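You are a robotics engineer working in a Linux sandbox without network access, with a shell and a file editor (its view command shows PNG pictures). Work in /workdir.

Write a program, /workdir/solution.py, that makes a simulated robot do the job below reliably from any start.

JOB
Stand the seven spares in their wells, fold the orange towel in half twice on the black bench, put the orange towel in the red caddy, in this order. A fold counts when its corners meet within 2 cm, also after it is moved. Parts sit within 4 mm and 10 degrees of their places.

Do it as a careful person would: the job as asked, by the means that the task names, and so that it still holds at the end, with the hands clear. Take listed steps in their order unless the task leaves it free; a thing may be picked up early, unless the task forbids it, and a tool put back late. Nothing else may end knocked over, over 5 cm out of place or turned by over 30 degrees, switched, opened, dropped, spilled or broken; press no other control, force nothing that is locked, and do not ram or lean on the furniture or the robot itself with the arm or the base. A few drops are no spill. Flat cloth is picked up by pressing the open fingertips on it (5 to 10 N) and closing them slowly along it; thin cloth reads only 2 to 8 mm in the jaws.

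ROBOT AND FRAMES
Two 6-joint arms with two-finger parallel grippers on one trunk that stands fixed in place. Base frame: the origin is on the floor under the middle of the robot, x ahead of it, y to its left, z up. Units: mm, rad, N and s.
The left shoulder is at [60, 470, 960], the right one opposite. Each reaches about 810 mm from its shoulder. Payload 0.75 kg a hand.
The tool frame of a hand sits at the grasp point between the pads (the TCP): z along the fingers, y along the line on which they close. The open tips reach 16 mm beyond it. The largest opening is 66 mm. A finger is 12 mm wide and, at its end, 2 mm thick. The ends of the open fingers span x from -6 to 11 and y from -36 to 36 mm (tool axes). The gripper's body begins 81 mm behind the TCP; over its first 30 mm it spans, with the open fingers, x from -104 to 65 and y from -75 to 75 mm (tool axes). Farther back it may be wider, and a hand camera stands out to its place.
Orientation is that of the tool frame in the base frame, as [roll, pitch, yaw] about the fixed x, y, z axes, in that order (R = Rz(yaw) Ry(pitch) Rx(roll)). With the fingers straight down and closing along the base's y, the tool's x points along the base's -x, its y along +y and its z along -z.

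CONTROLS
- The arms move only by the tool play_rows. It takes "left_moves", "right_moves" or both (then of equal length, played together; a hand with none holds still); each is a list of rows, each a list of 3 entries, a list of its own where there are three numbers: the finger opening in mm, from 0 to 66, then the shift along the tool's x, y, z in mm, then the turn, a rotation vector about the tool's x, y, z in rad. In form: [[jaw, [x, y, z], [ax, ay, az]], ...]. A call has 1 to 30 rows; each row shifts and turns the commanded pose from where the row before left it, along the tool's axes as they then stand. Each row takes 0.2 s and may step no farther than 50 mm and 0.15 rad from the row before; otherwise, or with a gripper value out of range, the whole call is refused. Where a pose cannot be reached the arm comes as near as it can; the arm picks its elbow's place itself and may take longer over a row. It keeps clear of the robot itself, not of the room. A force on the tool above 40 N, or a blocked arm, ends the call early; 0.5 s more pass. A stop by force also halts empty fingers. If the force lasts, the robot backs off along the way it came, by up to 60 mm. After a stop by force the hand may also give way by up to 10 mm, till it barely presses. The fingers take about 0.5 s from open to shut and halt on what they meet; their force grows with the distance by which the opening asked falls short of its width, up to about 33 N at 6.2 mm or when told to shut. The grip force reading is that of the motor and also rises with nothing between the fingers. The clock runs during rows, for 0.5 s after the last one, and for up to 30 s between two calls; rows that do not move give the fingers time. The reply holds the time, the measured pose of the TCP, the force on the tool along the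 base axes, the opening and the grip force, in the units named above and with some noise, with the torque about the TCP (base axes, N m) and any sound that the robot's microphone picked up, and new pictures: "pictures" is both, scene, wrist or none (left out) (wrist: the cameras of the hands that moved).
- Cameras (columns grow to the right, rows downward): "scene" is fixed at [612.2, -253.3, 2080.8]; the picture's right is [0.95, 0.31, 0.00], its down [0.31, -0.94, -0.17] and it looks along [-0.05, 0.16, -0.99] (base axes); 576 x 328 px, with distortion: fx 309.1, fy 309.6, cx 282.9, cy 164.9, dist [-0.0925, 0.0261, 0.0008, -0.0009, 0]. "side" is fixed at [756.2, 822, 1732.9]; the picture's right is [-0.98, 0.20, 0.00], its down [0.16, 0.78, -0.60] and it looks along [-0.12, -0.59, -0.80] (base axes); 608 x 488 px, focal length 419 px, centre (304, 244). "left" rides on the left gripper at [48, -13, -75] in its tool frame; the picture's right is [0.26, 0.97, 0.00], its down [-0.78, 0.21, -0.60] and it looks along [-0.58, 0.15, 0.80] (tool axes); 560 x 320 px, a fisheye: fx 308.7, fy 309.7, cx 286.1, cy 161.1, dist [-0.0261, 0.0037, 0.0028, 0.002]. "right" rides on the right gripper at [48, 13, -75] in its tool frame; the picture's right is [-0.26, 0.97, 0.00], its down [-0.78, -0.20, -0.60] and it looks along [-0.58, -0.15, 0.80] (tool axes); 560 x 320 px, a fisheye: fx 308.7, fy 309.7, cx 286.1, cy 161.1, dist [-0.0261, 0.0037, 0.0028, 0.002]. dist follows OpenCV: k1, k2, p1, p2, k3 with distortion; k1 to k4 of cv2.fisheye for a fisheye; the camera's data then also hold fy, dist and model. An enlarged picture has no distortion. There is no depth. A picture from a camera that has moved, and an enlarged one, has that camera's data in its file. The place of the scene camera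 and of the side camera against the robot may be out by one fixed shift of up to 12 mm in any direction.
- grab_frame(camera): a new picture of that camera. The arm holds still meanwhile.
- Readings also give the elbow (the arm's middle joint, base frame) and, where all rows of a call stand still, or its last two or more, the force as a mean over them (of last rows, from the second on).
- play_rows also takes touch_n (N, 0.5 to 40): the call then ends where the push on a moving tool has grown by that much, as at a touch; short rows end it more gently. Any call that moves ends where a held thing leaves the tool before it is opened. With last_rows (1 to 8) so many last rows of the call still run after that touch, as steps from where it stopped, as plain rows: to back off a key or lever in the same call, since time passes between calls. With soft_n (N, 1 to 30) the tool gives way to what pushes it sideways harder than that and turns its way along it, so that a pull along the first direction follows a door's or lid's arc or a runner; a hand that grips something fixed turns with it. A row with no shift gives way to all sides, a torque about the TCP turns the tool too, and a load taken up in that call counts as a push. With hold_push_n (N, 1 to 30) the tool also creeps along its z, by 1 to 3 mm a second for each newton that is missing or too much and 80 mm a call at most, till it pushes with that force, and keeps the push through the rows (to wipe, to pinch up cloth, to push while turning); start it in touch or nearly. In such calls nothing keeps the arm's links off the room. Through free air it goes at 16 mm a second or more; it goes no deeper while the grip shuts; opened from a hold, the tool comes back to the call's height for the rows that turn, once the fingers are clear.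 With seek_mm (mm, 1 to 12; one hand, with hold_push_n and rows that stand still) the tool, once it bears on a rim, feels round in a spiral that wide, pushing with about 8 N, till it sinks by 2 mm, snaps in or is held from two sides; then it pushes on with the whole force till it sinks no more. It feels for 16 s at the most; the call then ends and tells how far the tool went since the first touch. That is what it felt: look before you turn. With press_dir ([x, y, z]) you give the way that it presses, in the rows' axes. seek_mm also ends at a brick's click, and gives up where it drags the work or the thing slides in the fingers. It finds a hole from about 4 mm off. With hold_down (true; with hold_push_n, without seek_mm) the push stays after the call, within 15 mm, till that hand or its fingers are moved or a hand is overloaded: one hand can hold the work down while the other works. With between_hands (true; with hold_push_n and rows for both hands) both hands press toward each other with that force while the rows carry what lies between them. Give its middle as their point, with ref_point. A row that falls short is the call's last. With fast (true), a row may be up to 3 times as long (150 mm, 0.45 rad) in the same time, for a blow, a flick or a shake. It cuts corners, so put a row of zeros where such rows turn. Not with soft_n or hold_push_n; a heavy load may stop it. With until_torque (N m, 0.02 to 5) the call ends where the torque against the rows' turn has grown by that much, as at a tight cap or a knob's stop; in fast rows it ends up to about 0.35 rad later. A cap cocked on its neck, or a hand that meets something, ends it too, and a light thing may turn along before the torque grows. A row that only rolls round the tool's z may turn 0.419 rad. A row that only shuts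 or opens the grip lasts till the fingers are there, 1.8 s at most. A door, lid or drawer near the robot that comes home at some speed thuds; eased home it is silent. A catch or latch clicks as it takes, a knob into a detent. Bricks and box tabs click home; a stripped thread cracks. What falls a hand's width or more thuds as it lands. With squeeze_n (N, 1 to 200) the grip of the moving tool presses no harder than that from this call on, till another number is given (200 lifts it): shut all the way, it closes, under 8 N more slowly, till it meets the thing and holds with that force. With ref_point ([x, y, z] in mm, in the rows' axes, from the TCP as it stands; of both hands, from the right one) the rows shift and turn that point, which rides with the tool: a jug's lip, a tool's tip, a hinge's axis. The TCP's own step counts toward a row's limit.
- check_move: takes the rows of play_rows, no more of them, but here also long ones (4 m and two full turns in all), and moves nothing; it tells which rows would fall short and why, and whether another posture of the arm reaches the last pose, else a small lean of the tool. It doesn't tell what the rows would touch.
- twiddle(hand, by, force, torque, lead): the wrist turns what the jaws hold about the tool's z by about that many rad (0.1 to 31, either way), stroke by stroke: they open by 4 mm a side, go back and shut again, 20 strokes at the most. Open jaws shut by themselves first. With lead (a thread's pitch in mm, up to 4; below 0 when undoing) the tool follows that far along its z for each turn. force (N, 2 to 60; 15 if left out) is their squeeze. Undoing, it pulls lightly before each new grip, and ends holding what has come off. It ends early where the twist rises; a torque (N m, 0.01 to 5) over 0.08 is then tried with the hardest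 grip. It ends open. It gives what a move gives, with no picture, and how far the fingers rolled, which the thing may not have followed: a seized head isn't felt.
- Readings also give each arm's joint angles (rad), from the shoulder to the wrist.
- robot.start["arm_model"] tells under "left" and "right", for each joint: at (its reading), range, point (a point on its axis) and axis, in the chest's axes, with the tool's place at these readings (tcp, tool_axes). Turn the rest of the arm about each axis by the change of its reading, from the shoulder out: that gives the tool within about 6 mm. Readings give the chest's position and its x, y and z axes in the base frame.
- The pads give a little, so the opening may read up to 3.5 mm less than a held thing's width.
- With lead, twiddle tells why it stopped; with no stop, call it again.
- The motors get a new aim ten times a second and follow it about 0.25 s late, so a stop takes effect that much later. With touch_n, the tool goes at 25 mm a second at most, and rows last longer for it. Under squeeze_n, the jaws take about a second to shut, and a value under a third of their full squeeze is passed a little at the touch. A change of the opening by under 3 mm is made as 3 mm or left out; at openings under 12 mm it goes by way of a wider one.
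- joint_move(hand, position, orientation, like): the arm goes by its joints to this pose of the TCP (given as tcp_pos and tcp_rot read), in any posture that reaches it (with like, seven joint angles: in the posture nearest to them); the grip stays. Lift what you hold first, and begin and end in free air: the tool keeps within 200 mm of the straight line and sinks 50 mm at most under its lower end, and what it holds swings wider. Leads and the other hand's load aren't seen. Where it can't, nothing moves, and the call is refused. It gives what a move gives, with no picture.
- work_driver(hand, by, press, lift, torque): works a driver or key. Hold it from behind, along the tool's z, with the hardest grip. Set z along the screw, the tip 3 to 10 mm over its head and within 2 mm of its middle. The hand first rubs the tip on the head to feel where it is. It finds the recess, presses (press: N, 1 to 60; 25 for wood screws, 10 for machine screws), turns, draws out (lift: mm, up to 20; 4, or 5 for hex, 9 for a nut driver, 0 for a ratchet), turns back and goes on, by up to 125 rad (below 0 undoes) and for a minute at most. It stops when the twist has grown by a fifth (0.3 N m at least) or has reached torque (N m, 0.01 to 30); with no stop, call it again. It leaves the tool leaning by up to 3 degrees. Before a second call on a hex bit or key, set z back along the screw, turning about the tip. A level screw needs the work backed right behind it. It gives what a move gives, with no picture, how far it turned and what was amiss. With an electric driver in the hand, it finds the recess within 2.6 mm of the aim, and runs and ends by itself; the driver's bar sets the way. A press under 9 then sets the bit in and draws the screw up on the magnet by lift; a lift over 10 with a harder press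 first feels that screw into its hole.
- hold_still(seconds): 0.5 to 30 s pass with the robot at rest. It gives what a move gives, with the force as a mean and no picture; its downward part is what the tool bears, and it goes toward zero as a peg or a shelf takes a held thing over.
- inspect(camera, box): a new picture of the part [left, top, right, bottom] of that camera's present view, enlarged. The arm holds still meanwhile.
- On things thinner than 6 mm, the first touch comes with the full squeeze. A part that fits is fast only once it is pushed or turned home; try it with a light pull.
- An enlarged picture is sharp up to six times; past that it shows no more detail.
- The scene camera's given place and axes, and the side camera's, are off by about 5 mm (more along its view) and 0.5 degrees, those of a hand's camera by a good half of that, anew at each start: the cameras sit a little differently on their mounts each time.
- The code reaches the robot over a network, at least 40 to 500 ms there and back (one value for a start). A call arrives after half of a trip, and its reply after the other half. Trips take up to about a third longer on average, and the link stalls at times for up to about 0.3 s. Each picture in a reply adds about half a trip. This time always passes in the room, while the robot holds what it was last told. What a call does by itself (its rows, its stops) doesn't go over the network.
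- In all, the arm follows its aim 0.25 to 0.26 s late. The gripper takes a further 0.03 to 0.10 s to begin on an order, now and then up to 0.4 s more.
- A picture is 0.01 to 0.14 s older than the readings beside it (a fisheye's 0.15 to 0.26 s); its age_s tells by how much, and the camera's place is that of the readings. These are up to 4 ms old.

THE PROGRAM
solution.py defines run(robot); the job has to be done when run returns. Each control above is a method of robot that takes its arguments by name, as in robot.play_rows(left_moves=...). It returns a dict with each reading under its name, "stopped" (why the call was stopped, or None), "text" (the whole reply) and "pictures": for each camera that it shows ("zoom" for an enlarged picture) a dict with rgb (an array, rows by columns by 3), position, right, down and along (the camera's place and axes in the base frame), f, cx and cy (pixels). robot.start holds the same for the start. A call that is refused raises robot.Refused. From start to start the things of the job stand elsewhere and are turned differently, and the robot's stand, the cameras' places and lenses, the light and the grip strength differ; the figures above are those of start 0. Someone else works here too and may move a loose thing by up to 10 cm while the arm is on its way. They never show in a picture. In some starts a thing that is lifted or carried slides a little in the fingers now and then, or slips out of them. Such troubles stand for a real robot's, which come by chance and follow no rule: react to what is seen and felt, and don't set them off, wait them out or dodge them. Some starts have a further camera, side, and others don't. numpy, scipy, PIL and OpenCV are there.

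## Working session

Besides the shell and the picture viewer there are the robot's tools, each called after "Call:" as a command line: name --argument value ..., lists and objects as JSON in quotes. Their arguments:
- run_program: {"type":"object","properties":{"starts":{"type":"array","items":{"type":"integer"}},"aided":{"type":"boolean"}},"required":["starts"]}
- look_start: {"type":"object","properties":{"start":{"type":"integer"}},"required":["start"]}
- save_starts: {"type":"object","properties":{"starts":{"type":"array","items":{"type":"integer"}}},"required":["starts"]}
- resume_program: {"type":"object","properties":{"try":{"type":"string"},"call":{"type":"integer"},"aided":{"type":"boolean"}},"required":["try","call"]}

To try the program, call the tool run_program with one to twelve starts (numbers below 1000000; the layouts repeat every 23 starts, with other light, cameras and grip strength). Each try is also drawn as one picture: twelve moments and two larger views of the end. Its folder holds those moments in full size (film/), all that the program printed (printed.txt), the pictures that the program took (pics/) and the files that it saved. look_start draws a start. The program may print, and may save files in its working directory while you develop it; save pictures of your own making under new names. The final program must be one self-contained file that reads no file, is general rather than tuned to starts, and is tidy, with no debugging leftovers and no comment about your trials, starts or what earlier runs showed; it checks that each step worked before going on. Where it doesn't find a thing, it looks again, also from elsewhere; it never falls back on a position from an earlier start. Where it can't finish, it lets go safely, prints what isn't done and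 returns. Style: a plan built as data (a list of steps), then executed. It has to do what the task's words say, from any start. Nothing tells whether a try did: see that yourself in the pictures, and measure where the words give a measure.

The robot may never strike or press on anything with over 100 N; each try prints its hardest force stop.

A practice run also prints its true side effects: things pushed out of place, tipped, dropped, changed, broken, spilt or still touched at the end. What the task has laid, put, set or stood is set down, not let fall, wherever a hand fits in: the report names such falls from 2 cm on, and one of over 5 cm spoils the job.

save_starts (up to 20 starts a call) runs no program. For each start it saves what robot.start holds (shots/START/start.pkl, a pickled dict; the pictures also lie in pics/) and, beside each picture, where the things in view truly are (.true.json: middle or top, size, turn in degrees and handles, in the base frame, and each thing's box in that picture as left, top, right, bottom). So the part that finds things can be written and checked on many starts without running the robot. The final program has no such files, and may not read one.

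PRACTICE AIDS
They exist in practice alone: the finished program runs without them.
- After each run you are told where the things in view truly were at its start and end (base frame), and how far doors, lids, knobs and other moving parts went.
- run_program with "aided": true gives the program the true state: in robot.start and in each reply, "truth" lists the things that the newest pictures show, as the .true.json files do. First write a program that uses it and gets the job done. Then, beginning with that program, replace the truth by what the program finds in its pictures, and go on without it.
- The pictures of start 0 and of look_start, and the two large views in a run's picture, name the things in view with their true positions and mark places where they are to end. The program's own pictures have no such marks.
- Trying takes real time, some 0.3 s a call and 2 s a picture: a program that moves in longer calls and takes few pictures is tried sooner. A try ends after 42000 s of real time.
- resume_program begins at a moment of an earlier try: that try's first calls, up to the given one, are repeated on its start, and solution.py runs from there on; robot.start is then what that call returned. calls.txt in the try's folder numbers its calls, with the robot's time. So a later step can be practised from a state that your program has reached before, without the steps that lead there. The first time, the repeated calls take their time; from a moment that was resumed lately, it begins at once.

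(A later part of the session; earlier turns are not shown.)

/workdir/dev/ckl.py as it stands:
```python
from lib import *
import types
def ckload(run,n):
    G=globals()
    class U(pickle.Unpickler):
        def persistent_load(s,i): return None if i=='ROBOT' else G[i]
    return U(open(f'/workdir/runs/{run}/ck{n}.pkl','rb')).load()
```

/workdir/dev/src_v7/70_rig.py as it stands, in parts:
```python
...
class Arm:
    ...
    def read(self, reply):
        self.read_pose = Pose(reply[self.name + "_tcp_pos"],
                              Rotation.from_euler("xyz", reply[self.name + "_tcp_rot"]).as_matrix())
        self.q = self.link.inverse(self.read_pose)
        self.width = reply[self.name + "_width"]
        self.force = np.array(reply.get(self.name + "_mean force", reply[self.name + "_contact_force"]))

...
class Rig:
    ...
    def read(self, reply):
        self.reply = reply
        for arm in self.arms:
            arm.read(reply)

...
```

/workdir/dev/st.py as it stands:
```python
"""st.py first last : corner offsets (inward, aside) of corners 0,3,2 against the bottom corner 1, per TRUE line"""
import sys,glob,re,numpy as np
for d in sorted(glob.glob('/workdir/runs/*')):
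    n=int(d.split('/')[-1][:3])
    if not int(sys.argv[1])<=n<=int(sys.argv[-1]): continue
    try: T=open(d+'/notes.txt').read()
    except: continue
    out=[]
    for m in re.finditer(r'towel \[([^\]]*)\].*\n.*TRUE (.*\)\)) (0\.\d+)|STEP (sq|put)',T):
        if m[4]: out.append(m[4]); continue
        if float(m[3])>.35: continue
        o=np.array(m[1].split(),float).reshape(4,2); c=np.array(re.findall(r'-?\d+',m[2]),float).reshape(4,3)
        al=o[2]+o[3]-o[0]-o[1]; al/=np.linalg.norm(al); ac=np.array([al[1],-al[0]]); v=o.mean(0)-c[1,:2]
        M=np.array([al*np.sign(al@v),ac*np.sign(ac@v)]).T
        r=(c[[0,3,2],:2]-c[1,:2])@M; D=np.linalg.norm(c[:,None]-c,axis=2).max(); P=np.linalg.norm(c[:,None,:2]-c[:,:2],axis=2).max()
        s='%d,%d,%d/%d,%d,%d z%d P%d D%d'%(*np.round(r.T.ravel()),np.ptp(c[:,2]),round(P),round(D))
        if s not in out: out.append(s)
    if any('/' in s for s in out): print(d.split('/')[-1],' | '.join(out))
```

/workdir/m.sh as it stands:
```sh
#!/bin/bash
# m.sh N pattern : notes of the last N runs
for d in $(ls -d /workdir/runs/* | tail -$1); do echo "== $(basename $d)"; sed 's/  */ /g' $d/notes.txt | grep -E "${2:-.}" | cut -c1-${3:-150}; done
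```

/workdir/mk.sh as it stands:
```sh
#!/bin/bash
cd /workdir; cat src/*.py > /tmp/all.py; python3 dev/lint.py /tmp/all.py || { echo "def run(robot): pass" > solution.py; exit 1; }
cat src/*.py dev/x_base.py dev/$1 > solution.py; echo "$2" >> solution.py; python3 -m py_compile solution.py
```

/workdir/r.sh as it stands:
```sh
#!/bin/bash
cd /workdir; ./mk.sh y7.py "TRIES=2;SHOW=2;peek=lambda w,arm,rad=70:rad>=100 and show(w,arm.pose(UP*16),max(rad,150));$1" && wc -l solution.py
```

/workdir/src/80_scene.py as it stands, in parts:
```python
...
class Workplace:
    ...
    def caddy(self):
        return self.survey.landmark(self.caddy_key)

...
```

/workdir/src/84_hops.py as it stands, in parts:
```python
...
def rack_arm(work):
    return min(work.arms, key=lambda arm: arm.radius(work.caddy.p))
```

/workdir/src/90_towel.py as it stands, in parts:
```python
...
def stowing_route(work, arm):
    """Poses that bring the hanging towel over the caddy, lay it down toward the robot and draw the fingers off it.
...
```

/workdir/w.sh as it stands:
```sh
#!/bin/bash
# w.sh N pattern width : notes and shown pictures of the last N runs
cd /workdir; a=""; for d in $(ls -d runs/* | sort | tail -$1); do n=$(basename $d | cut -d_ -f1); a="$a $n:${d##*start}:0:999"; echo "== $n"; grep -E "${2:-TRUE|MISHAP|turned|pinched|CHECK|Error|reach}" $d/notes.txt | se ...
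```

```bash
cd /workdir; cat dev/x_base.py; cat o.sh; cat dev/sh3.py; ls -d runs/15[3-6]*
```

```text
import pickle, time, os
LOG=[]
class Rec:
    def __init__(s,robot):
        s.r=robot; s.start=robot.start; s.last=robot.start; s.Refused=robot.Refused
        LOG.append(('start',{},s.strip(robot.start)))
    def strip(s,d):
        o=dict(d); o['pictures']={c:{k:(cv2.imencode('.png',v[...,::-1])[1] if k=='rgb' else v) for k,v in p.items()} for c,p in (d.get('pictures') or {}).items()}
        return o
    def __getattr__(s,n):
        f=getattr(s.r,n)
        def g(**k):
            t=time.time(); d=f(**k); o=s.strip(d); o['wall']=time.time()-t; LOG.append((n,k,o))
            if 'left_tcp_pos' in d: s.last=d
            return d
        return g
def save(): pickle.dump(LOG,open('log.pkl','wb'))
def tag(**k): LOG[-1][2].update(k)
def rpose(d,h): return Pose(d[h+'_tcp_pos'],Rotation.from_euler('xyz',d[h+'_tcp_rot']).as_matrix())
def xtool(yaw,tilt=0,side=0):
    return about_z(yaw)@turn([side,0,0])@turn([0,-tilt,0])@np.diag([-1.,1,-1])
def xrows(a,b,jaw,step=40,astep=0.12):
    w=turn_of(a.R.T@b.R)
    n=int(max(1,np.ceil(length(b.p-a.p)/step),np.ceil(length(w)/astep)))
    out=[];R=a.R
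    for i in range(n):
        out.append([float(jaw),(R.T@(b.p-a.p)/n).tolist(),(w/n).tolist()]); R=R@turn(w/n)
    return out
class X:
    def __init__(s,r,h): s.r=r; s.h=h; s.c=rpose(r.last,h); s.jaw=66
    def go(s,T,still=2,step=40,**k):
        rows=xrows(s.c,T,s.jaw,step)+[[s.jaw,[0,0,0],[0,0,0]]]*still
        while len(rows)>30: s.r.play_rows(**{s.h+'_moves':rows[:30]}); rows=rows[30:]
        d=s.r.play_rows(**{s.h+'_moves':rows},**k); s.c=T; tag(cmd=(s.h,T.p,T.R)); return d
    def jm(s,T):
        d=s.r.joint_move(hand=s.h,position=T.p.tolist(),orientation=Rotation.from_matrix(T.R).as_euler('xyz').tolist()); s.c=T; tag(cmd=(s.h,T.p,T.R)); return d
def xzoom(r,cam,view,P,rad):
    px=view.pixels(np.array(P,float)); h=rad*view.focal[0]/length(np.array(P)-view.pose.p)
    b=[px[0]-h,px[1]-h,px[0]+h,px[1]+h]
    b=[int(round(np.clip(v,0,m))) for v,m in zip(b,list(view.size)*2)]
    try: return r.inspect(camera=cam,box=b)
    except r.Refused as e: print('refused',b,e)
def truths(d): return {t['name']+('T' if 'top' in t else ''):t for t in d.get('truth',[])}
import warnings; warnings.filterwarnings("ignore",message="Gimbal")
def fmt(a):
    if isinstance(a,Pose): return fmt(a.p)+fmt(np.degrees(Rotation.from_matrix(a.R).as_euler('xyz')))
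    if isinstance(a,(float,np.floating)): return '%.2f'%a
    if isinstance(a,np.ndarray): return np.array2string(a,precision=1,suppress_small=True,max_line_width=200).replace('\n','')
    if isinstance(a,(list,tuple)): return '('+' '.join(fmt(x) for x in a)+')'
    return str(a)
def note(*a):
    n=sum(1 for x in LOG if x[0] not in('start','check_move'))
    NOTES.append('[%d] '%n+' '.join(fmt(x) for x in a))
NOTES=[]
def save():
    pickle.dump(LOG,open('log.pkl','wb')); open('notes.txt','w').write('\n'.join(NOTES)+'\n')
TN={'grease pot':'grease pot','descaler bottle':'small descaler bottle','thermostat carton':'yellow thermostat carton','drain valve':'drain valve','anode rod':'anode rod','sealant stick':'sealant stick','lamp carton':'blue lamp carton'}
def tspare(T,n):
    t=T[TN[n]]; return Pose(t['centre'][:2]+[t['foot_top_z'][0]],about_z(np.radians(t['yaw']+90)))
_wp=Rig.with_pose
def _wp2(self,view,arm):
    v=_wp(self,view,arm); tag(vpose=(v.pose.p,v.pose.R),arm=arm and arm.name,tool=arm and (arm.pose.p,arm.pose.R),width=arm and arm.width,bench=self.survey.bench if 'bench' in self.survey.blocks else None); return v
Rig.with_pose=_wp2
import types,io
class _P(pickle.Pickler):
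    def persistent_id(s,o):
        if isinstance(o,Rec): return 'ROBOT'
        if isinstance(o,(type,types.FunctionType)) and globals().get(o.__name__) is o: return o.__name__
def ncalls(): return BASE[0]+sum(1 for x in LOG if x[0] not in('start','check_move'))
BASE=[0]
def checkpoint(w,label=''):
    n=ncalls()
    with open(f'ck{n}.pkl','wb') as f: _P(f).dump(w)
    note('CHECKPOINT',n,label)
def restore(r,run,n):
    class U(pickle.Unpickler):
        def persistent_load(s,i): return r if i=='ROBOT' else globals()[i]
    w=U(open(f'/workdir/runs/{run}/ck{n}.pkl','rb')).load(); BASE[0]=n
    for k,v in vars(Workplace(types.SimpleNamespace(start=start_of(run)))).items(): vars(w).setdefault(k,v)
    return w
def start_of(run):
    d=dict(pickle.load(open('/workdir/shots/0/start.pkl','rb'))); return d
def note(*a): NOTES.append('[%d] '%ncalls()+' '.join(fmt(x) for x in a))
def show(w,p,rad=100):
    if globals().get('SHOW') and 'side' in w.rig.lenses: xzoom(w.rig.robot,'side',w.rig.lenses['side'],p,rad); tag(what='show')
_ft=find_towel
def find_towel(w):
    v=_ft(w); globals().get('SHOW')==2 and tag(what='show'); t=truths(LOG[-1][2]).get('orange towel')
    if t and (t['lies_open']<.94 or len(w.seated)==7):
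        c=np.array(t['own_corners']); note('TRUE',(c-[0,0,w.bench]).astype(int).tolist(),t['lies_open'],'gaps',[round(length((c[i]-c[j])[:2])) for i,j in((0,1),(2,3),(1,2),(0,3),(0,2),(1,3))])
    return v
def peek(w,arm,rad=70):
    if globals().get('SHOW'):
        show(w,arm.pose(UP*16),rad); tr(w,arm); w.rig.look(arm); tag(what='show')
def tr(w,arm=None):
    t=truths(LOG[-1][2]).get('orange towel')
    if t and arm: note('true in tool',arm.pose.inverse()(t['own_corners']).round().astype(int).tolist(),arm.width)
    elif t:
        c=np.array(t['own_corners']); note('true',(c-[0,0,w.bench]).astype(int).tolist(),t['lies_open'],'gaps',[round(length((c[i]-c[j])[:2])) for i,j in((0,1),(2,3),(1,2),(0,3),(0,2),(1,3))])
def variant(*V):
    f='/workdir/dev/counter'; i=int(open(f).read()); open(f,'w').write(str(i+1)); globals().update(V[i%len(V)]); note('VARIANT',V[i%len(V)])
def by_clock(table):
    """pick the run dir whose checkpoint matches the resumed state"""
    def f(robot):
        import glob
        for d in sorted(glob.glob('/workdir/runs/%s_*'%table[0])):
            for l in open(d+'/notes.txt').read().split('STEP ')[table[1]:table[1]+1]:
                m=re.search(r'CHECKPOINT (\d+)',l)
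                if m and d.endswith('start%d'%table[2][int(open('/workdir/dev/counter').read())%len(table[2])]):
                    i=int(open('/workdir/dev/counter').read()); open('/workdir/dev/counter','w').write(str(i+1))
                    note('RESUMED',d,m[1]); return os.path.basename(d),int(m[1]),table[1]
    return f

_ss=sight_spare
def sight_spare(work,arm,name,reach):
    pose=work.spares[name]; best=_ss(work,arm,name,reach)
    tag(what="sight", name=name, fit=best and (best.pose.p, best.pose.R))
    note("sight", name, best and (best.likeness, best.share, work.spares[name].minus(pose) * [1, 1, 1, 57, 57, 57]))
    return best
def match(*cands):
    """cands: (run dir, call, plan index); picks the one whose checkpoint has the resumed state's readings"""
    def f(robot):
        def miss(c):
            w=restore(Rec(robot),c[0],c[1]); LOG.pop(); return abs(w.rig.reply['clock']-robot.start['clock'])
        c=min(cands,key=miss); print('RESUMED',c,round(miss(c))); return c
    return f
#!/bin/bash
# oblique checkpoints
./r.sh "RESUME=match(('098_start296',365,11),('098_start1079',350,11),('119_start44',301,11),('119_start136',424,11),('119_start159',311,11),('119_start274',320,11),('119_start1056',348,11),('119_start1148',319,11));show=lambda *a:0;peek=lambda *a:0;$1"
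"""sh3.py run:start:a:b ... [cams]  : 'show' pictures of several runs"""
from lib import *
ims=[];lab=[]
args=[a for a in sys.argv[1:] if ':' in a]; opt=[a for a in sys.argv[1:] if ':' not in a]
W=int(opt[1]) if opt[1:] else 400
for a in args:
    run,s,lo,hi=a.split(':'); L=load(run,s)
    for n,nm,k,o in numbered(L):
        if int(lo)<=n<=int(hi) and o['pictures'] and nm!='start' and (o.get('what')=='show' if not opt or opt[0]=='show' else k.get('camera') in opt[0]):
            im=dec(list(o['pictures'].values())[0])['rgb'][...,::-1]; f=min(W/im.shape[1],W*.7/im.shape[0]); ims.append(cv2.resize(im,None,fx=f,fy=f,interpolation=cv2.INTER_AREA)); lab.append(f"{run}/{s} {n} {k.get('camera')}")
print(len(ims)); mont(ims[:30],1600//W,'/workdir/view/a.png',labels=lab)
runs/153_start44
runs/154_start44
runs/155_start44
runs/156_start1079
runs/156_start259
runs/156_start262
runs/156_start264
runs/156_start265
runs/156_start282
runs/156_start287
runs/156_start320
runs/156_start342
runs/156_start343
runs/156_start389
runs/156_start480
```

```bash
cd /workdir; ./r.sh "RESUME=match(('156_start287',565,12),('156_start320',609,15),('156_start1079',563,15),('156_start342',453,11),('156_start480',75,4));UPTO=17;TRIES=4
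def peek(w,arm,rad=70):
    show(w,arm.pose(UP*16),max(rad,120)); w.rig.look(arm); tag(what='show'); tr(w,arm); tr(w)"
```

```text
3060 solution.py
```

Call:
resume_program --try "156_start320" --call 609 --aided true

```text
start 320: the program ran to its end; ended at 1244 s after 34 calls; force stops 0; side effects: none; picture: runs/157_start320/film.png
truly, at the start (base frame, mm): grease pot middle [592.0, -853.0, 772.0], turned -93.0 degrees; small descaler bottle middle [698.0, -532.0, 790.0], turned -75.0 degrees; yellow thermostat carton middle [566.0, -739.0, 783.0], turned -37.0 degrees; drain valve middle [485.0, -598.0, 776.0], turned -102.0 degrees; anode rod middle [396.0, -545.0, 796.0], turned -165.0 degrees; sealant stick middle [651.0, -728.0, 784.0], turned -132.0 degrees; blue lamp carton middle [400.0, -626.0, 775.0], turned 73.0 degrees; orange towel middle [299.0, -833.0, 753.0], its own corners [[68.0, -889.0, 751.0], [251.0, -1062.0, 753.0], [525.0, -773.0, 751.0], [349.0, -605.0, 751.0]], 97% lying open; black bench top [370.0, -971.0, 748.0], turned -138.0 degrees; red caddy top [-14.0, -1137.0, 752.0], turned -138.0 degrees
truly, at the end (base frame, mm): grease pot middle [187.0, -1141.0, 776.0], turned -156.0 degrees; small descaler bottle middle [151.0, -1102.0, 794.0], turned -156.0 degrees; yellow thermostat carton middle [120.0, -1068.0, 787.0], turned -138.0 degrees; drain valve middle [88.0, -1032.0, 780.0], turned -171.0 degrees; anode rod middle [58.0, -999.0, 800.0], turned 132.0 degrees; sealant stick middle [29.0, -967.0, 788.0], turned -180.0 degrees; blue lamp carton middle [-1.0, -934.0, 779.0], turned 43.0 degrees; orange towel middle [-35.0, -1110.0, 768.0], its own corners [[-54.0, -1019.0, 755.0], [-52.0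, -1001.0, 765.0], [-58.0, -1004.0, 778.0], [-57.0, -1001.0, 784.0]], 25% lying open; black bench top [370.0, -971.0, 748.0], turned -138.0 degrees; red caddy top [-14.0, -1137.0, 752.0], turned -138.0 degrees
RESUMED ('156_start320', 609, 15) 2
```

```bash
cd /workdir; ./w.sh 1 . 400; sed -n '/^\[609\] STEP/,$p' runs/156_start320/notes.txt | sed 's/  */ /g' | cut -c1-150 | head -24
```

```text
== 157
[609] STEP put the towel in the caddy
[612] towel [ 180.3 -746.9 265.9 -848.6 412.6 -715. 328.6 -619.1] 197.09 [132.9 127.5] 532.00
[612] TRUE ((186 -753 1) (188 -753 7) (194 -757 14) (190 -753 20)) 0.26 gaps (2 6 7 4 9 2)
[614] end right [ 183.3 -752.2 268.5 -853.8] [ 3. -5.3 2.6 -5.2]
[618] scoop down [-0.1 -1.1 -4.6]
[619] entered [-9.2 -9.4 -1.2]
[620] scoop in [-9. -4.2 -1.4]
[621] dragged -6.61
[622] clamped [ 1.7 0.2 -5.5] 9.10
[624] true in tool ((39 -18 -3) (34 -9 -11) (30 0 -15) (35 11 -16)) 9.10
[624] true ((188 -749 9) (192 -752 21) (197 -753 30) (198 -745 39)) 0.25 gaps (5 8 5 11 10 9)
[628] true in tool ((38 -26 -4) (39 -12 -11) (33 -1 -15) (36 9 -16)) 8.80
[628] true ((11 -1077 296) (16 -1079 311) (15 -1085 322) (22 -1088 329)) 0.11 gaps (5 8 6 16 9 11)
[632] true in tool ((32 -19 14) (40 -11 -10) (34 -1 -16) (37 9 -16)) 8.80
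[632] true ((-52 -1020 11) (-48 -1007 34) (-48 -1014 45) (-40 -1018 50)) 0.24 gaps (14 9 7 12 7 14)
[635] true in tool ((37 -15 21) (47 -18 4) (40 -14 -6) (42 -10 -12)) 43.80
[635] true ((-54 -1019 5) (-52 -1002 16) (-58 -1004 28) (-56 -1002 34)) 0.25 gaps (17 3 6 17 16 4)
[641] towel [ -15.4 -1219.8 79.5 -1134.7 -61.3 -1002.9 -158.6 -1087.6] 193.84 [126.9 128.2] 60.00
[641] TRUE ((-54 -1019 5) (-52 -1001 15) (-58 -1004 28) (-57 -1001 34)) 0.25 gaps (18 3 7 18 16 5)
[641] CHECKPOINT 641 143s
[641] STEP square the towel's corners in the caddy
[643] towel [ -15.4 -1219.8 79.3 -1134.6 -61.3 -1002.9 -158.6 -1087.6] 193.76 [126.9 128.2] 60.00
[643] TRUE ((-54 -1019 5) (-52 -1001 15) (-58 -1004 28) (-57 -1001 34)) 0.25 gaps (18 3 7 18 16 5)
[643] stagger -1.00 0.00
[643] CHECKPOINT 643 2s
11
[609] STEP put the towel in the caddy
[612] towel [ 180.1 -747.8 265.9 -849.3 412.4 -715.3 328.3 -619.2] 197.40 [132.9 127.6] 592.00
[612] TRUE ((186 -753 1) (188 -753 7) (194 -757 14) (190 -753 20)) 0.26 gaps (2 6 7 4 9 2)
[614] end right [ 182.5 -752.6 268.6 -853.6] [ 2.5 -4.8 2.7 -4.2]
[618] scoop down [ 0.1 -0. -4.4]
[619] entered [-10.1 -10.4 -1.3]
[620] scoop in [-0.6 -1. -1.1]
[621] dragged -2.58
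[622] clamped [ 1.9 0.7 -5. ] 9.10
[633] towel [ -15.8 -1219.8 79.8 -1137.2 -63.3 -1002.8 -158.8 -1087.6] 195.56 [125.6 127.2] 52.00
[633] TRUE ((-56 -1034 5) (-52 -1002 10) (-61 -1004 20) (-57 -1003 27)) 0.25 gaps (32 4 9 31 30 5)
[633] CHECKPOINT 633 125s
[633] STEP square the towel's corners in the caddy
[635] towel [ -15.7 -1219.9 79.4 -1136.8 -63.3 -1002.7 -158.9 -1087.6] 195.34 [125.5 127.3] 52.00
[635] TRUE ((-56 -1034 5) (-52 -1002 10) (-61 -1004 20) (-57 -1003 27)) 0.25 gaps (32 4 9 31 30 5)
[635] stagger 0.50 0.00
[635] CHECKPOINT 635 2s
[635] STEP check that the spares still stand in their wells
[638] seat grease pot True 0.65 0.77 0.81 [-0.3 0.3 0.2 -1.1 -0. 0. ]
[640] seat descaler bottle True 0.57 0.77 0.82 [-0.1 -1. -0.3 -0.6 -0.2 -0. ]
[642] seat thermostat carton True 0.74 1.00 1.31 [-0.5 -1.2 -1.4 0.2 0.1 0.1]
[646] seat drain valve True 0.51 1.00 0.91 [-0.8 -0.3 -0.5 0.8 0.3 0. ]
[650] seat anode rod True 0.47 1.00 0.90 [ 0.3 -1.1 -0.1 0.2 0.6 0. ]
[652] seat sealant stick True 0.44 1.00 0.93 [-0.9 -0.9 -0. -0. 0.6 0. ]
```

View /workdir/view/a.png

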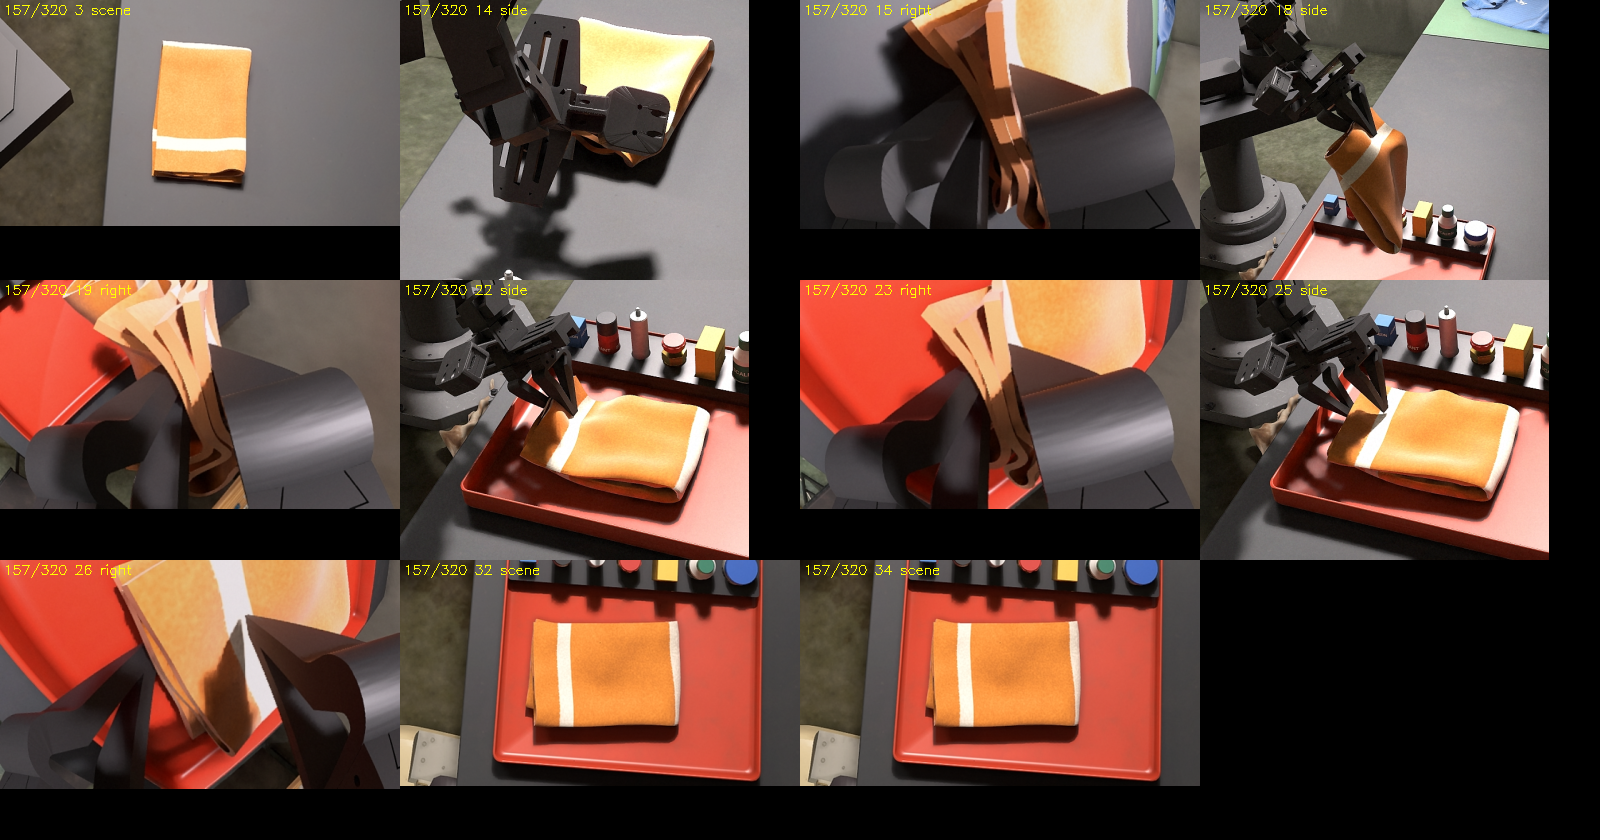

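```bash
cd /workdir; python3 dev/st.py 100 155 | grep "put | " | sed 's/ .*put |/ /' | cut -c1-100 | tail -70; grep -n "reach" runs/157_start320/notes.txt; cd dev; cat > t108.py <<'E'
from ckl import *
for r,n in(('156_start320',609),('156_start1079',563),('156_start259',655),('156_start287',630)):
    w=ckload(r,n); arm=rack_arm(w); route,p=stowing_route(w,arm); a,f=w.caddy.R[:,0],-w.caddy.R[:,1]
    print(r,p,[(round(math.atan2(P.R[:,2]@a,-P.R[2,2]),2),round(math.asin(P.R[:,2]@f),2)) for P in route])
E
python3 t108.py
```

```text
113_start1056  13,9,30/-18,-16,-26 z13 P39 D41 | 14,5,30/-10,-12,-16 z16 P34 D38
113_start136  -3,-4,1/-3,-9,2 z19 P12 D19
118_start136  5,8,20/-5,-12,-9 z19 P22 D29 | sq | 5,8,20/-6,-12,-9 z19 P22 D29 | 2,3,14/-6,-10,-9 z1
119_start1056  0,-14,3/-6,3,0 z17 P17 D20 | sq
119_start1148  -20,-12,-9/-3,-7,13 z17 P21 D23 | sq
119_start274  9,-11,4/-13,-7,-6 z22 P21 D27 | sq
119_start44  4,-22,-1/-11,-22,-21 z15 P31 D31 | -54,-80,-63/6,-3,-3 z12 P80 D80 | -54,-80,-63/5,-3,-
142_start287  -3,-5,1/-1,0,4 z19 P8 D20
143_start322  1,-13,4/1,0,-5 z16 P17 D18 | sq
144_start319  0,-6,2/-13,-7,-4 z19 P13 D21 | 1,-8,-1/-11,1,5 z18 P16 D23 | sq
156_start320 -2.7755575615628914e-17 [(0.82, 0.15), (0.94, 0.15), (0.96, 0.15), (0.54, 0.15), (0.6, 0.15), (0.6, 0.15), (0.1, 0.15), (0.0, 0.15)]
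reach left 48 -0.5269458202169278
reach left 48 -0.4890332290334254
reach left 48 -0.4513964603496322
reach left 48 -0.41405538489649985
reach left 48 -0.3770300955736172
reach left 48 -0.34034089860019323
reach left 48 -0.3040083036220869
reach left 48 -0.26805301272058957
reach left 48 -0.23249590826936584
reach left 48 -0.19735803958724432
reach left 48 -0.1626606083363731
reach left 48 -0.12842495261764497
reach left 48 -0.09467252971846733
reach left 48 -0.061424897471684975
reach left 48 -0.02870369418910286
reach left 48 -0.5546541682094266
reach left 48 -0.5180284772172865
reach left 48 -0.4818525440351198
reach left 48 -0.44614837051029327
reach left 48 -0.4109380800535496
reach left 48 -0.3762438988236749
reach left 48 -0.3420881354869721
reach left 48 -0.30849315952014306
reach left 48 -0.275481378031169
reach left 48 -0.24307521107979824
reach left 48 -0.21129706548697527
reach left 48 -0.18016930713125134
reach left 48 -0.14971423173984705
reach left 48 -0.11995403419242961
reach left 48 -0.09091077636704199
reach left 48 -0.06260635356969146
reach left 48 -0.03506245960201568
reach left 48 -0.5155454760180157
reach left 48 -0.4791287550094762
reach left 48 -0.4432322339522898
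reach left 48 -0.40787900880662276
reach left 48 -0.373092256790311
reach left 48 -0.3388952128662709
reach left 48 -0.3053111446266439
reach left 48 -0.2723633255559696
reach left 48 -0.2400750066645526
reach left 48 -0.20846938649313757
reach left 48 -0.17756957950081984
reach left 48 -0.14739858286004848
reach left 46 -0.1376311227383667
reach left 46 -0.12698147457650244
reach left 44 -0.1164790312362406
reach left 48 -0.09925419098546684
reach left 48 -0.06912014311334647
reach left 48 -0.04513559095045816
reach left 36 -0.2684595619033871
reach left 32 -0.2416377800838893
reach left 28 -0.2243244852764917
reach left 26 -0.20352465531873476
reach left 24 -0.19269698580800443
reach left 20 -0.18138503246906112
reach left 18 -0.16780459896948513
reach left 16 -0.15674549554755118
reach left 14 -0.14813164403406517
reach left 28 -0.11702060797510472
reach left 26 -0.08984156999060511
reach left 26 -0.06629598035837658
reach left 24 -0.04484911796184987
reach left 2 -0.21076564279648802
reach left 0 -0.20352102397882998
reach left 3 -0.18975982016352144
reach left 5 -0.18421453157602452
reach left 10 -0.15785963096501188
reach left 10 -0.1267724264302229
reach left 8 -0.09933474230696293
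reach left 6 -0.07550523514625052
reach left 6 -0.05364540851330146
reach left 6 -0.03410764021618895
reach left 9 -0.1873945261943678
reach left 11 -0.18310751241586176
reach left 4 -0.14864455927268827
reach left 4 -0.1154733192251326
reach left 2 -0.0871196675813336
reach left 2 -0.06198328670595543
reach left 0 -0.039481860331679
reach left 26 -0.11791883223477828
reach left 26 -0.08108649966513959
reach left 24 -0.04976833679514037
reach left 42 0.00021916819119038866
156_start1079 0.12000000000000002 [(1.06, 0.43), (1.06, 0.47), (1.16, 0.49), (0.98, 0.39), (0.72, 0.33), (0.6, 0.27), (0.58, 0.19), (0.84, 0.15)]
156_start259 3.1338058884935415e-18 [(0.1, -0.0), (0.1, -0.0), (0.2, 0.0), (0.5, 0.0), (0.28, 0.0), (0.2, 0.0), (0.1, -0.0), (0.0, -0.0)]
156_start287 1.0374590186822054e-19 [(0.1, -0.0), (0.18, -0.0), (0.2, 0.0), (0.5, 0.0), (0.4, -0.0), (0.32, 0.0), (0.1, -0.0), (0.0, -0.0)]
```

Call:
resume_program --try "156_start287" --call 565 --aided true

```text
start 287: the program ran to its end; ended at 1220 s after 86 calls; force stops 0; side effects: none; picture: runs/158_start287/film.png
truly, at the start (base frame, mm): grease pot middle [566.0, 523.0, 762.0], turned 147.0 degrees; small descaler bottle middle [474.0, 415.0, 780.0], turned -117.0 degrees; yellow thermostat carton middle [655.0, 282.0, 773.0], turned -20.0 degrees; drain valve middle [536.0, 438.0, 766.0], turned -95.0 degrees; anode rod middle [433.0, 334.0, 787.0], turned -82.0 degrees; sealant stick middle [549.0, 342.0, 774.0], turned 52.0 degrees; blue lamp carton middle [484.0, 287.0, 766.0], turned 25.0 degrees; orange towel middle [526.0, 26.0, 743.0], its own corners [[421.0, -187.0, 741.0], [672.0, -158.0, 744.0], [625.0, 237.0, 741.0], [383.0, 210.0, 741.0]], 97% lying open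; black bench top [651.0, 5.0, 738.0], turned -88.0 degrees; red caddy top [527.0, -395.0, 742.0], turned -88.0 degrees; red caddy middle [526.0, -359.0, 753.0], turned -88.0 degrees
truly, at the end (base frame, mm): grease pot middle [663.0, -244.0, 766.0], turned 58.0 degrees; small descaler bottle middle [609.0, -245.0, 784.0], turned 167.0 degrees; yellow thermostat carton middle [562.0, -245.0, 777.0], turned -89.0 degrees; drain valve middle [515.0, -247.0, 770.0], turned -178.0 degrees; anode rod middle [470.0, -248.0, 791.0], turned -161.0 degrees; sealant stick middle [427.0, -250.0, 778.0], turned -22.0 degrees; blue lamp carton middle [383.0, -250.0, 770.0], turned 2.0 degrees; orange towel middle [519.0, -390.0, 754.0], its own corners [[417.0, -345.0, 751.0], [418.0, -346.0, 745.0], [424.0, -352.0, 763.0], [410.0, -353.0, 760.0]], 27% lying open; black bench top [651.0, 5.0, 738.0], turned -88.0 degrees; red caddy top [527.0, -394.0, 742.0], turned -88.0 degrees
RESUMED ('156_start287', 565, 12) 1
```

Call:
resume_program --try "156_start1079" --call 563 --aided true

```text
start 1079: the program ran to its end; ended at 1047 s after 34 calls; force stops 0; side effects: none; picture: runs/159_start1079/film.png
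truly, at the start (base frame, mm): grease pot middle [85.0, 1026.0, 774.0], turned 42.0 degrees; small descaler bottle middle [-217.0, 875.0, 792.0], turned 60.0 degrees; yellow thermostat carton middle [23.0, 928.0, 785.0], turned 97.0 degrees; drain valve middle [-20.0, 770.0, 778.0], turned 33.0 degrees; anode rod middle [6.0, 670.0, 798.0], turned -30.0 degrees; sealant stick middle [-45.0, 980.0, 786.0], turned 3.0 degrees; blue lamp carton middle [60.0, 730.0, 777.0], turned -152.0 degrees; orange towel middle [278.0, 805.0, 754.0], its own corners [[480.0, 681.0, 753.0], [474.0, 933.0, 755.0], [76.0, 923.0, 753.0], [81.0, 680.0, 753.0]], 97% lying open; black bench top [325.0, 953.0, 750.0], turned -3.0 degrees; red caddy top [714.0, 799.0, 754.0], turned -3.0 degrees
truly, at the end (base frame, mm): grease pot middle [575.0, 945.0, 778.0], turned -20.0 degrees; small descaler bottle middle [573.0, 891.0, 796.0], turned -34.0 degrees; yellow thermostat carton middle [571.0, 843.0, 789.0], turned -3.0 degrees; drain valve middle [568.0, 797.0, 782.0], turned -46.0 degrees; anode rod middle [566.0, 753.0, 802.0], turned -44.0 degrees; sealant stick middle [564.0, 709.0, 790.0], turned -59.0 degrees; blue lamp carton middle [562.0, 666.0, 781.0], turned 177.0 degrees; orange towel middle [714.0, 779.0, 768.0], its own corners [[651.0, 692.0, 757.0], [667.0, 683.0, 762.0], [664.0, 676.0, 768.0], [653.0, 677.0, 773.0]], 27% lying open; black bench top [325.0, 953.0, 750.0], turned -3.0 degrees; red caddy top [715.0, 799.0, 754.0], turned -3.0 degrees
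RESUMED ('156_start1079', 563, 15) 1
```

```bash
cd /workdir; ./w.sh 2 "TRUE|true|slid|stagger|clamped|MISHAP" 266; python3 dev/st.py 158 159
```

```text
== 158
[567] TRUE ((363 -164 7) (366 -164 1) (369 232 1) (358 231 5)) 0.51 gaps (3 11 396 395 396 395)
[567] REL true [-11. 1. -3. 0.] seen [1. 2. 0. 1.]
[573] slid (([ 0.2 -7. -0. ] [-0.7 2.1 -0.2]))
[577] TRUE ((363 -168 7) (366 -165 1) (369 232 1) (355 229 3)) 0.51 gaps (4 14 397 397 400 394)
[577] REL true [-14. 3. -3. -3.] seen [1. 2. 0. 0.]
[579] TRUE ((363 -168 7) (366 -165 1) (369 232 1) (355 229 3)) 0.51 gaps (4 14 397 397 400 394)
[589] clamped [-3. 0.5 -7.8] 4.70
[591] true in tool ((38 -255 277) (35 -249 279) (32 3 -14) (41 0 -16)) 4.70
[591] true ((363 -168 7) (366 -165 1) (364 221 25) (355 220 29)) 0.50 gaps (4 9 386 388 389 385)
[594] true in tool ((84 -265 259) (78 -262 263) (33 3 -14) (42 -2 -17)) 4.70
[594] true ((334 23 6) (340 23 1) (381 405 38) (372 403 43)) 0.49 gaps (6 9 384 382 385 381)
[599] true in tool ((44 -37 34) (38 -37 40) (31 2 -15) (41 -4 -14)) 4.70
[599] true ((334 24 7) (340 24 1) (346 63 56) (336 57 55)) 0.27 gaps (6 12 39 33 41 33)
[605] TRUE ((334 24 7) (340 24 1) (340 31 19) (336 15 16)) 0.27 gaps (6 16 7 9 9 10)
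[607] TRUE ((334 24 7) (340 24 1) (340 31 19) (336 15 16)) 0.27 gaps (6 16 7 9 9 10)
[607] stagger 13.00 6.80
[614] true in tool ((-4 22 12) (-5 17 18) (-17 15 -17) (-8 20 4)) 0.00
[614] true ((336 33 7) (341 34 1) (344 42 37) (338 36 16)) 0.26 gaps (5 8 9 4 12 4)
[618] TRUE ((335 28 7) (339 28 1) (339 34 22) (337 19 15)) 0.27 gaps (4 15 6 9 7 9)
[618] stagger 10.00 2.18
[621] TRUE ((335 28 7) (339 28 1) (339 34 22) (337 19 15)) 0.27 gaps (4 15 6 9 7 9)
[631] clamped [-0.7 0.1 0.1] 9.30
[633] true in tool ((40 -9 -12) (35 -13 -9) (34 7 -14) (35 4 -27)) 9.30
[633] true ((336 32 27) (341 31 22) (343 41 40) (341 30 47)) 0.26 gaps (5 11 10 5 11 1)
[637] true in tool ((33 -15 -10) (29 -21 -8) (28 3 -14) (27 1 -27)) 8.70
[637] true ((547 -342 332) (542 -346 329) (565 -346 337) (562 -347 350)) 0.08 gaps (6 3 23 16 18 20)
[641] true in tool ((34 -16 -10) (30 -22 -7) (28 3 -15) (28 1 -28)) 9.00
[641] true ((439 -344 43) (435 -348 38) (455 -349 54) (449 -350 66)) 0.24 gaps (6 6 20 12 17 14)
[644] true in tool ((33 -26 -5) (31 -29 0) (24 -13 -17) (23 -21 -26)) 44.00
[644] true ((425 -345 32) (424 -347 26) (434 -354 47) (424 -355 53)) 0.26 gaps (2 10 12 10 13 8)
[649] TRUE ((417 -345 11) (418 -346 5) (424 -352 23) (410 -353 20)) 0.27 gaps (1 14 8 11 10 11)
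[651] TRUE ((417 -345 11) (418 -346 5) (424 -352 23) (410 -353 20)) 0.27 gaps (1 14 8 11 10 11)
[651] stagger 11.00 0.00
== 159
[566] TRUE ((305 676 5) (306 683 10) (317 684 16) (314 673 21)) 0.27 gaps (7 11 11 9 14 13)
[577] clamped [ 2. 1. -4.] 9.20
[579] true in tool ((36 -7 2) (26 0 -4) (24 2 -19) (35 12 -22)) 9.20
[579] true ((300 676 12) (302 685 22) (311 685 34) (305 674 42)) 0.25 gaps (9 13 9 5 14 11)
[583] true in tool ((40 -7 -4) (29 -1 -7) (28 -1 -23) (37 8 -25)) 8.20
[583] true ((658 798 302) (667 794 311) (661 782 318) (652 788 325)) 0.12 gaps (10 11 13 12 16 16)
[587] true in tool ((40 -8 -3) (28 -2 -6) (26 -1 -22) (35 8 -25)) 8.50
[587] true ((650 698 25) (661 699 34) (658 691 47) (649 698 53)) 0.25 gaps (11 11 9 1 11 12)
[590] true in tool ((47 -9 11) (29 -13 7) (29 -15 -3) (38 -12 -10)) 44.20
[590] true ((651 692 9) (667 683 14) (664 676 20) (653 677 25)) 0.27 gaps (18 11 8 15 21 15)
[595] TRUE ((651 692 9) (667 683 14) (664 676 20) (653 677 25)) 0.27 gaps (18 11 8 15 21 15)
[597] TRUE ((651 692 9) (667 683 14) (664 676 20) (653 677 25)) 0.27 gaps (18 11 8 15 21 15)
[597] stagger -0.50 0.00
36
158_start287 -1,-9,7/-6,-3,-1 z18 P16 D19 | sq | 0,-9,6/-4,-1,-1 z21 P15 D22 | put | -1,-9,5/-1,5,7 z18 P14 D20 | sq
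159_start1079 put | 0,-9,-11/-7,-9,2 z16 P14 D19 | 10,-5,-7/-16,-14,-3 z16 P21 D23 | sq
```

View /workdir/view/a.png

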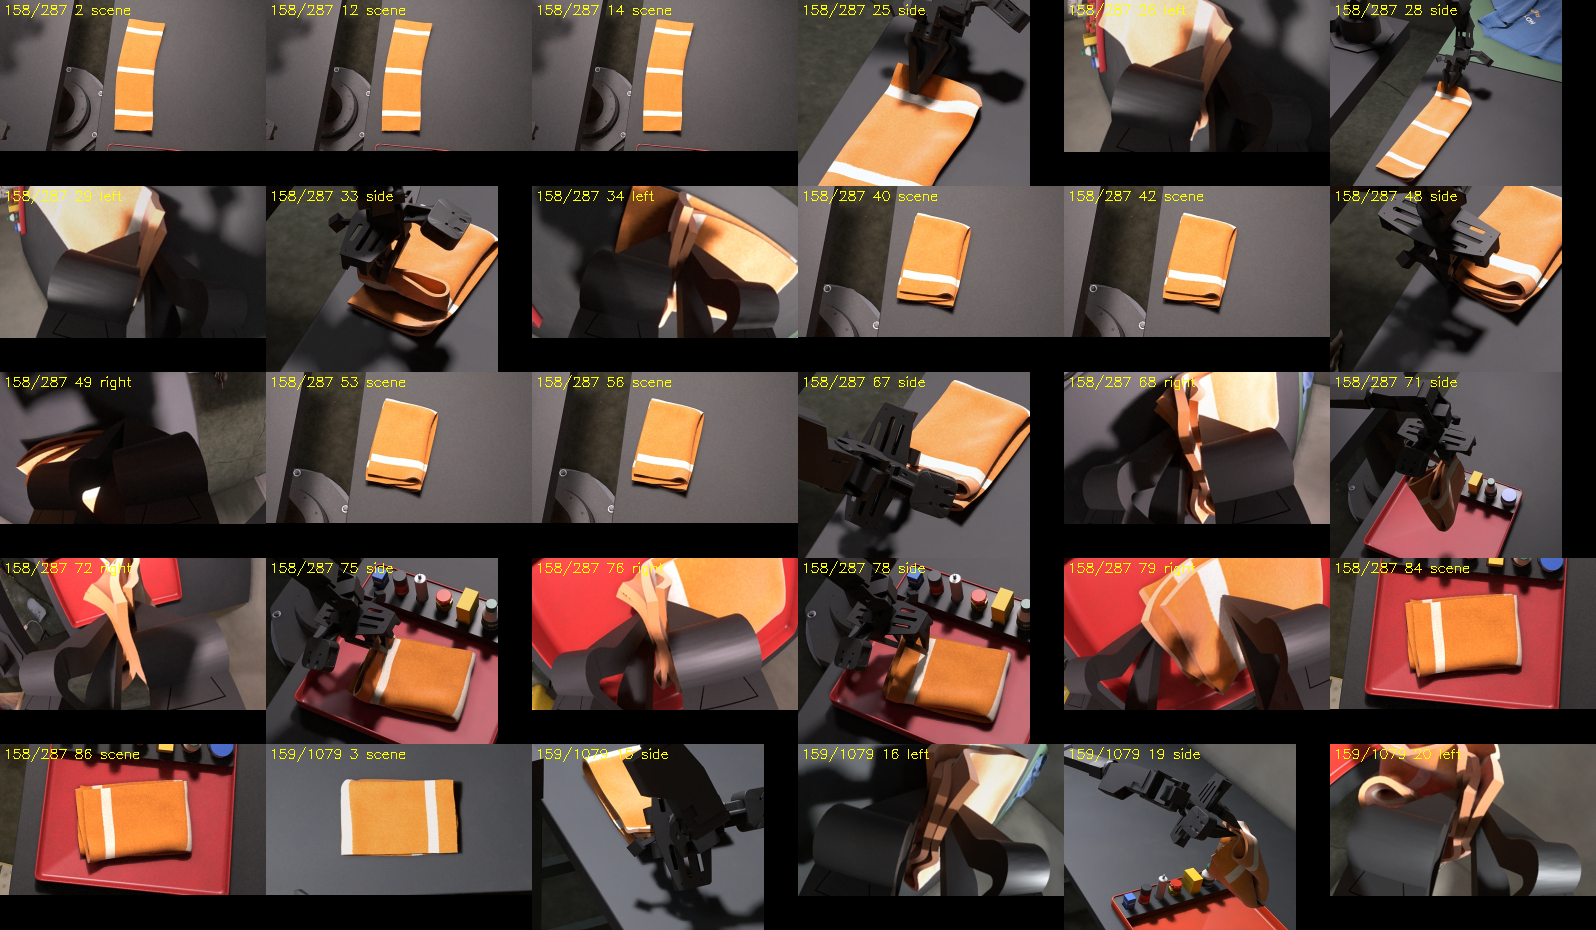

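```bash
cd /workdir; cat > dev/t109.py <<'E'
import glob,re,numpy as np
R=[]
for d in sorted(glob.glob('/workdir/runs/*')):
    n=int(d.split('/')[-1][:3])
    try: T=open(d+'/notes.txt').read()
    except: continue
    for m in re.finditer(r'imbalance (\S+) (\S+)\n(?:[^\n]*reach[^\n]*\n)*\[\d+\] towel \[([^\]]*)\].*\n.*TRUE (.*\)\)) (0\.\d+)',T):
        if not .4<float(m[5])<.6: continue
        o=np.array(m[3].split(),float).reshape(4,2); c=np.array(re.findall(r'-?\d+',m[4]),float).reshape(4,3)
        al=o[2]+o[3]-o[0]-o[1]; al/=np.linalg.norm(al); ac=np.array([al[1],-al[0]])
        R.append((n,int(d.split('start')[1]),float(m[1]),float(m[2]),(c[3]-c[2])[:2]@ac,(c[0]-c[1])[:2]@ac,-(c[3]-c[2])[:2]@al,(c[0]-c[1])[:2]@al))
R=np.array(R); np.set_printoptions(precision=1,suppress=True,linewidth=150); print(len(R)); print(R.mean(0),R.std(0),R.min(0),R.max(0),sep='\n')
for i in(0,1): print(np.polyfit(R[:,2+i],R[:,4+i],1),np.corrcoef(R[:,2+i],R[:,4+i])[0,1])
A=np.column_stack([R[:,2:4],np.ones(len(R))]); print(np.linalg.lstsq(A,R[:,4:6],rcond=None)[0].T)
import subprocess; print(subprocess.getoutput("grep -h 'off its middle' /workdir/runs/*/printed.txt /workdir/runs/*/notes.txt | wc -l; grep -l 'off its middle' /workdir/runs/12[0-6]*/printed.txt | wc -l; ls -d /workdir/runs/12[0-6]* | wc -l"))
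E
python3 dev/t109.py; echo 0 > dev/counter
./r.sh "RESUME=match(('156_start320',609,15),('156_start1079',563,15));UPTO=16;TRIES=4;show=lambda *a:0
def peek(w,arm,rad=70):
    if rad==170: w.rig.look(arm); tag(what='show'); tr(w,arm); tr(w)
def LAY(a,b,h=14): return {'LAY_IN_CADDY':LAY_IN_CADDY[:4]+((50,h+11,a),(0,h,b))+LAY_IN_CADDY[6:]}
VARIANTS=[LAY(.4,.25),LAY(.4,.25),LAY(.4,.25,26),LAY(.4,.25,26)]"
```

```text
16
[116.6 277.8   1.7   6.   -5.7  -3.3   0.3  -0.5]
[30.5  9.2  2.1  1.8  2.2  1.9  1.   1.3]
[ 93.  259.   -0.9   2.1 -11.   -9.   -2.1  -2.8]
[156.  287.    7.5   8.7  -2.   -1.    2.5   2.1]
[-0.2 -5.4] -0.1917339845705779
[ 0.1 -3.8] 0.08380733292234704
[[-0.2  0.1 -5.8]
 [ 0.1  0.  -3.8]]
12
2
29
3062 solution.py
```

Call:
resume_program --try "156_start320" --call 609 --aided true

```text
start 320: the program ran to its end; ended at 1239 s after 26 calls; force stops 0; side effects: none; picture: runs/160_start320/film.png
truly, at the start (base frame, mm): grease pot middle [592.0, -853.0, 772.0], turned -93.0 degrees; small descaler bottle middle [698.0, -532.0, 790.0], turned -75.0 degrees; yellow thermostat carton middle [566.0, -739.0, 783.0], turned -37.0 degrees; drain valve middle [485.0, -598.0, 776.0], turned -102.0 degrees; anode rod middle [396.0, -545.0, 796.0], turned -165.0 degrees; sealant stick middle [651.0, -728.0, 784.0], turned -132.0 degrees; blue lamp carton middle [400.0, -626.0, 775.0], turned 73.0 degrees; orange towel middle [299.0, -833.0, 753.0], its own corners [[68.0, -889.0, 751.0], [251.0, -1062.0, 753.0], [525.0, -773.0, 751.0], [349.0, -605.0, 751.0]], 97% lying open; black bench top [370.0, -971.0, 748.0], turned -138.0 degrees; red caddy top [-14.0, -1137.0, 752.0], turned -138.0 degrees
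truly, at the end (base frame, mm): grease pot middle [187.0, -1141.0, 776.0], turned -156.0 degrees; small descaler bottle middle [151.0, -1102.0, 794.0], turned -156.0 degrees; yellow thermostat carton middle [120.0, -1068.0, 787.0], turned -138.0 degrees; drain valve middle [88.0, -1032.0, 780.0], turned -171.0 degrees; anode rod middle [58.0, -999.0, 800.0], turned 133.0 degrees; sealant stick middle [29.0, -967.0, 788.0], turned -180.0 degrees; blue lamp carton middle [-1.0, -934.0, 779.0], turned 43.0 degrees; orange towel middle [-37.0, -1108.0, 766.0], its own corners [[-34.0, -1014.0, 755.0], [-57.0, -999.0, 759.0], [-65.0, -1003.0, 766.0], [-61.0, -1002.0, 773.0]], 26% lying open; black bench top [370.0, -971.0, 748.0], turned -138.0 degrees; red caddy top [-14.0, -1137.0, 752.0], turned -138.0 degrees
RESUMED ('156_start320', 609, 15) 2
```

Call:
resume_program --try "156_start1079" --call 563 --aided true

```text
start 1079: the program ran to its end; ended at 1046 s after 26 calls; force stops 0; side effects: none; picture: runs/161_start1079/film.png
truly, at the start (base frame, mm): grease pot middle [85.0, 1026.0, 774.0], turned 42.0 degrees; small descaler bottle middle [-217.0, 875.0, 792.0], turned 60.0 degrees; yellow thermostat carton middle [23.0, 928.0, 785.0], turned 97.0 degrees; drain valve middle [-20.0, 770.0, 778.0], turned 33.0 degrees; anode rod middle [6.0, 670.0, 798.0], turned -30.0 degrees; sealant stick middle [-45.0, 980.0, 786.0], turned 3.0 degrees; blue lamp carton middle [60.0, 730.0, 777.0], turned -152.0 degrees; orange towel middle [278.0, 805.0, 754.0], its own corners [[480.0, 681.0, 753.0], [474.0, 933.0, 755.0], [76.0, 923.0, 753.0], [81.0, 680.0, 753.0]], 97% lying open; black bench top [325.0, 953.0, 750.0], turned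 -3.0 degrees; red caddy top [714.0, 799.0, 754.0], turned -3.0 degrees
truly, at the end (base frame, mm): grease pot middle [575.0, 945.0, 778.0], turned -20.0 degrees; small descaler bottle middle [573.0, 891.0, 796.0], turned -34.0 degrees; yellow thermostat carton middle [571.0, 843.0, 789.0], turned -3.0 degrees; drain valve middle [568.0, 797.0, 782.0], turned -46.0 degrees; anode rod middle [566.0, 753.0, 802.0], turned -44.0 degrees; sealant stick middle [564.0, 709.0, 790.0], turned -59.0 degrees; blue lamp carton middle [562.0, 666.0, 781.0], turned 177.0 degrees; orange towel middle [716.0, 774.0, 768.0], its own corners [[654.0, 688.0, 756.0], [666.0, 678.0, 762.0], [663.0, 672.0, 768.0], [653.0, 673.0, 773.0]], 26% lying open; black bench top [325.0, 953.0, 750.0], turned -3.0 degrees; red caddy top [715.0, 799.0, 754.0], turned -3.0 degrees
RESUMED ('156_start1079', 563, 15) 1
```

```bash
cd /workdir; ./m.sh 2 "TRUE|true|slid|stagger|clamped|MISHAP"; python3 dev/st.py 160 161
```

```text
== 160_start320
[612] TRUE ((186 -753 1) (188 -753 7) (194 -757 14) (190 -753 20)) 0.26 gaps (2 6 7 4 9 2)
[622] clamped [ 2.3 0.9 -5. ] 9.10
[627] true in tool ((45 -8 16) (40 -8 -11) (33 0 -15) (36 8 -19)) 8.80
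[627] true ((-36 -1017 17) (-42 -1012 44) (-42 -1021 51) (-34 -1024 56)) 0.23 gaps (8 9 9 7 7 14)
[629] true in tool ((54 1 24) (44 -20 5) (34 -16 -4) (34 -14 -13)) 43.80
[629] true ((-34 -1015 9) (-56 -1001 24) (-61 -1007 35) (-60 -1006 44)) 0.25 gaps (26 1 8 28 28 6)
[635] TRUE ((-34 -1014 5) (-57 -999 9) (-65 -1003 16) (-61 -1002 23)) 0.26 gaps (27 4 9 30 33 5)
== 161_start1079
[566] TRUE ((305 676 5) (306 683 10) (317 684 16) (314 673 21)) 0.27 gaps (7 11 11 9 14 13)
[577] clamped [ 1.6 0.8 -4.2] 9.20
[582] true in tool ((39 -9 0) (30 -4 -10) (28 -1 -22) (36 8 -26)) 8.50
[582] true ((653 695 23) (659 691 36) (657 687 47) (649 693 54)) 0.24 gaps (7 10 4 4 9 10)
[584] true in tool ((42 -12 10) (27 -16 3) (27 -17 -7) (36 -15 -12)) 44.20
[584] true ((654 688 9) (666 678 15) (663 672 22) (653 673 26)) 0.26 gaps (16 10 7 15 18 14)
[589] TRUE ((654 688 8) (666 678 14) (663 672 20) (653 673 25)) 0.26 gaps (16 10 7 15 18 14)
160_start320 put | -1,1,2/-1,1,7 z19 P9 D19 | 27,-1,-3/-4,5,8 z18 P33 D35
161_start1079 put | 0,-9,-11/-7,-9,2 z16 P14 D19 | 10,-5,-6/-12,-13,-3 z17 P18 D23
```

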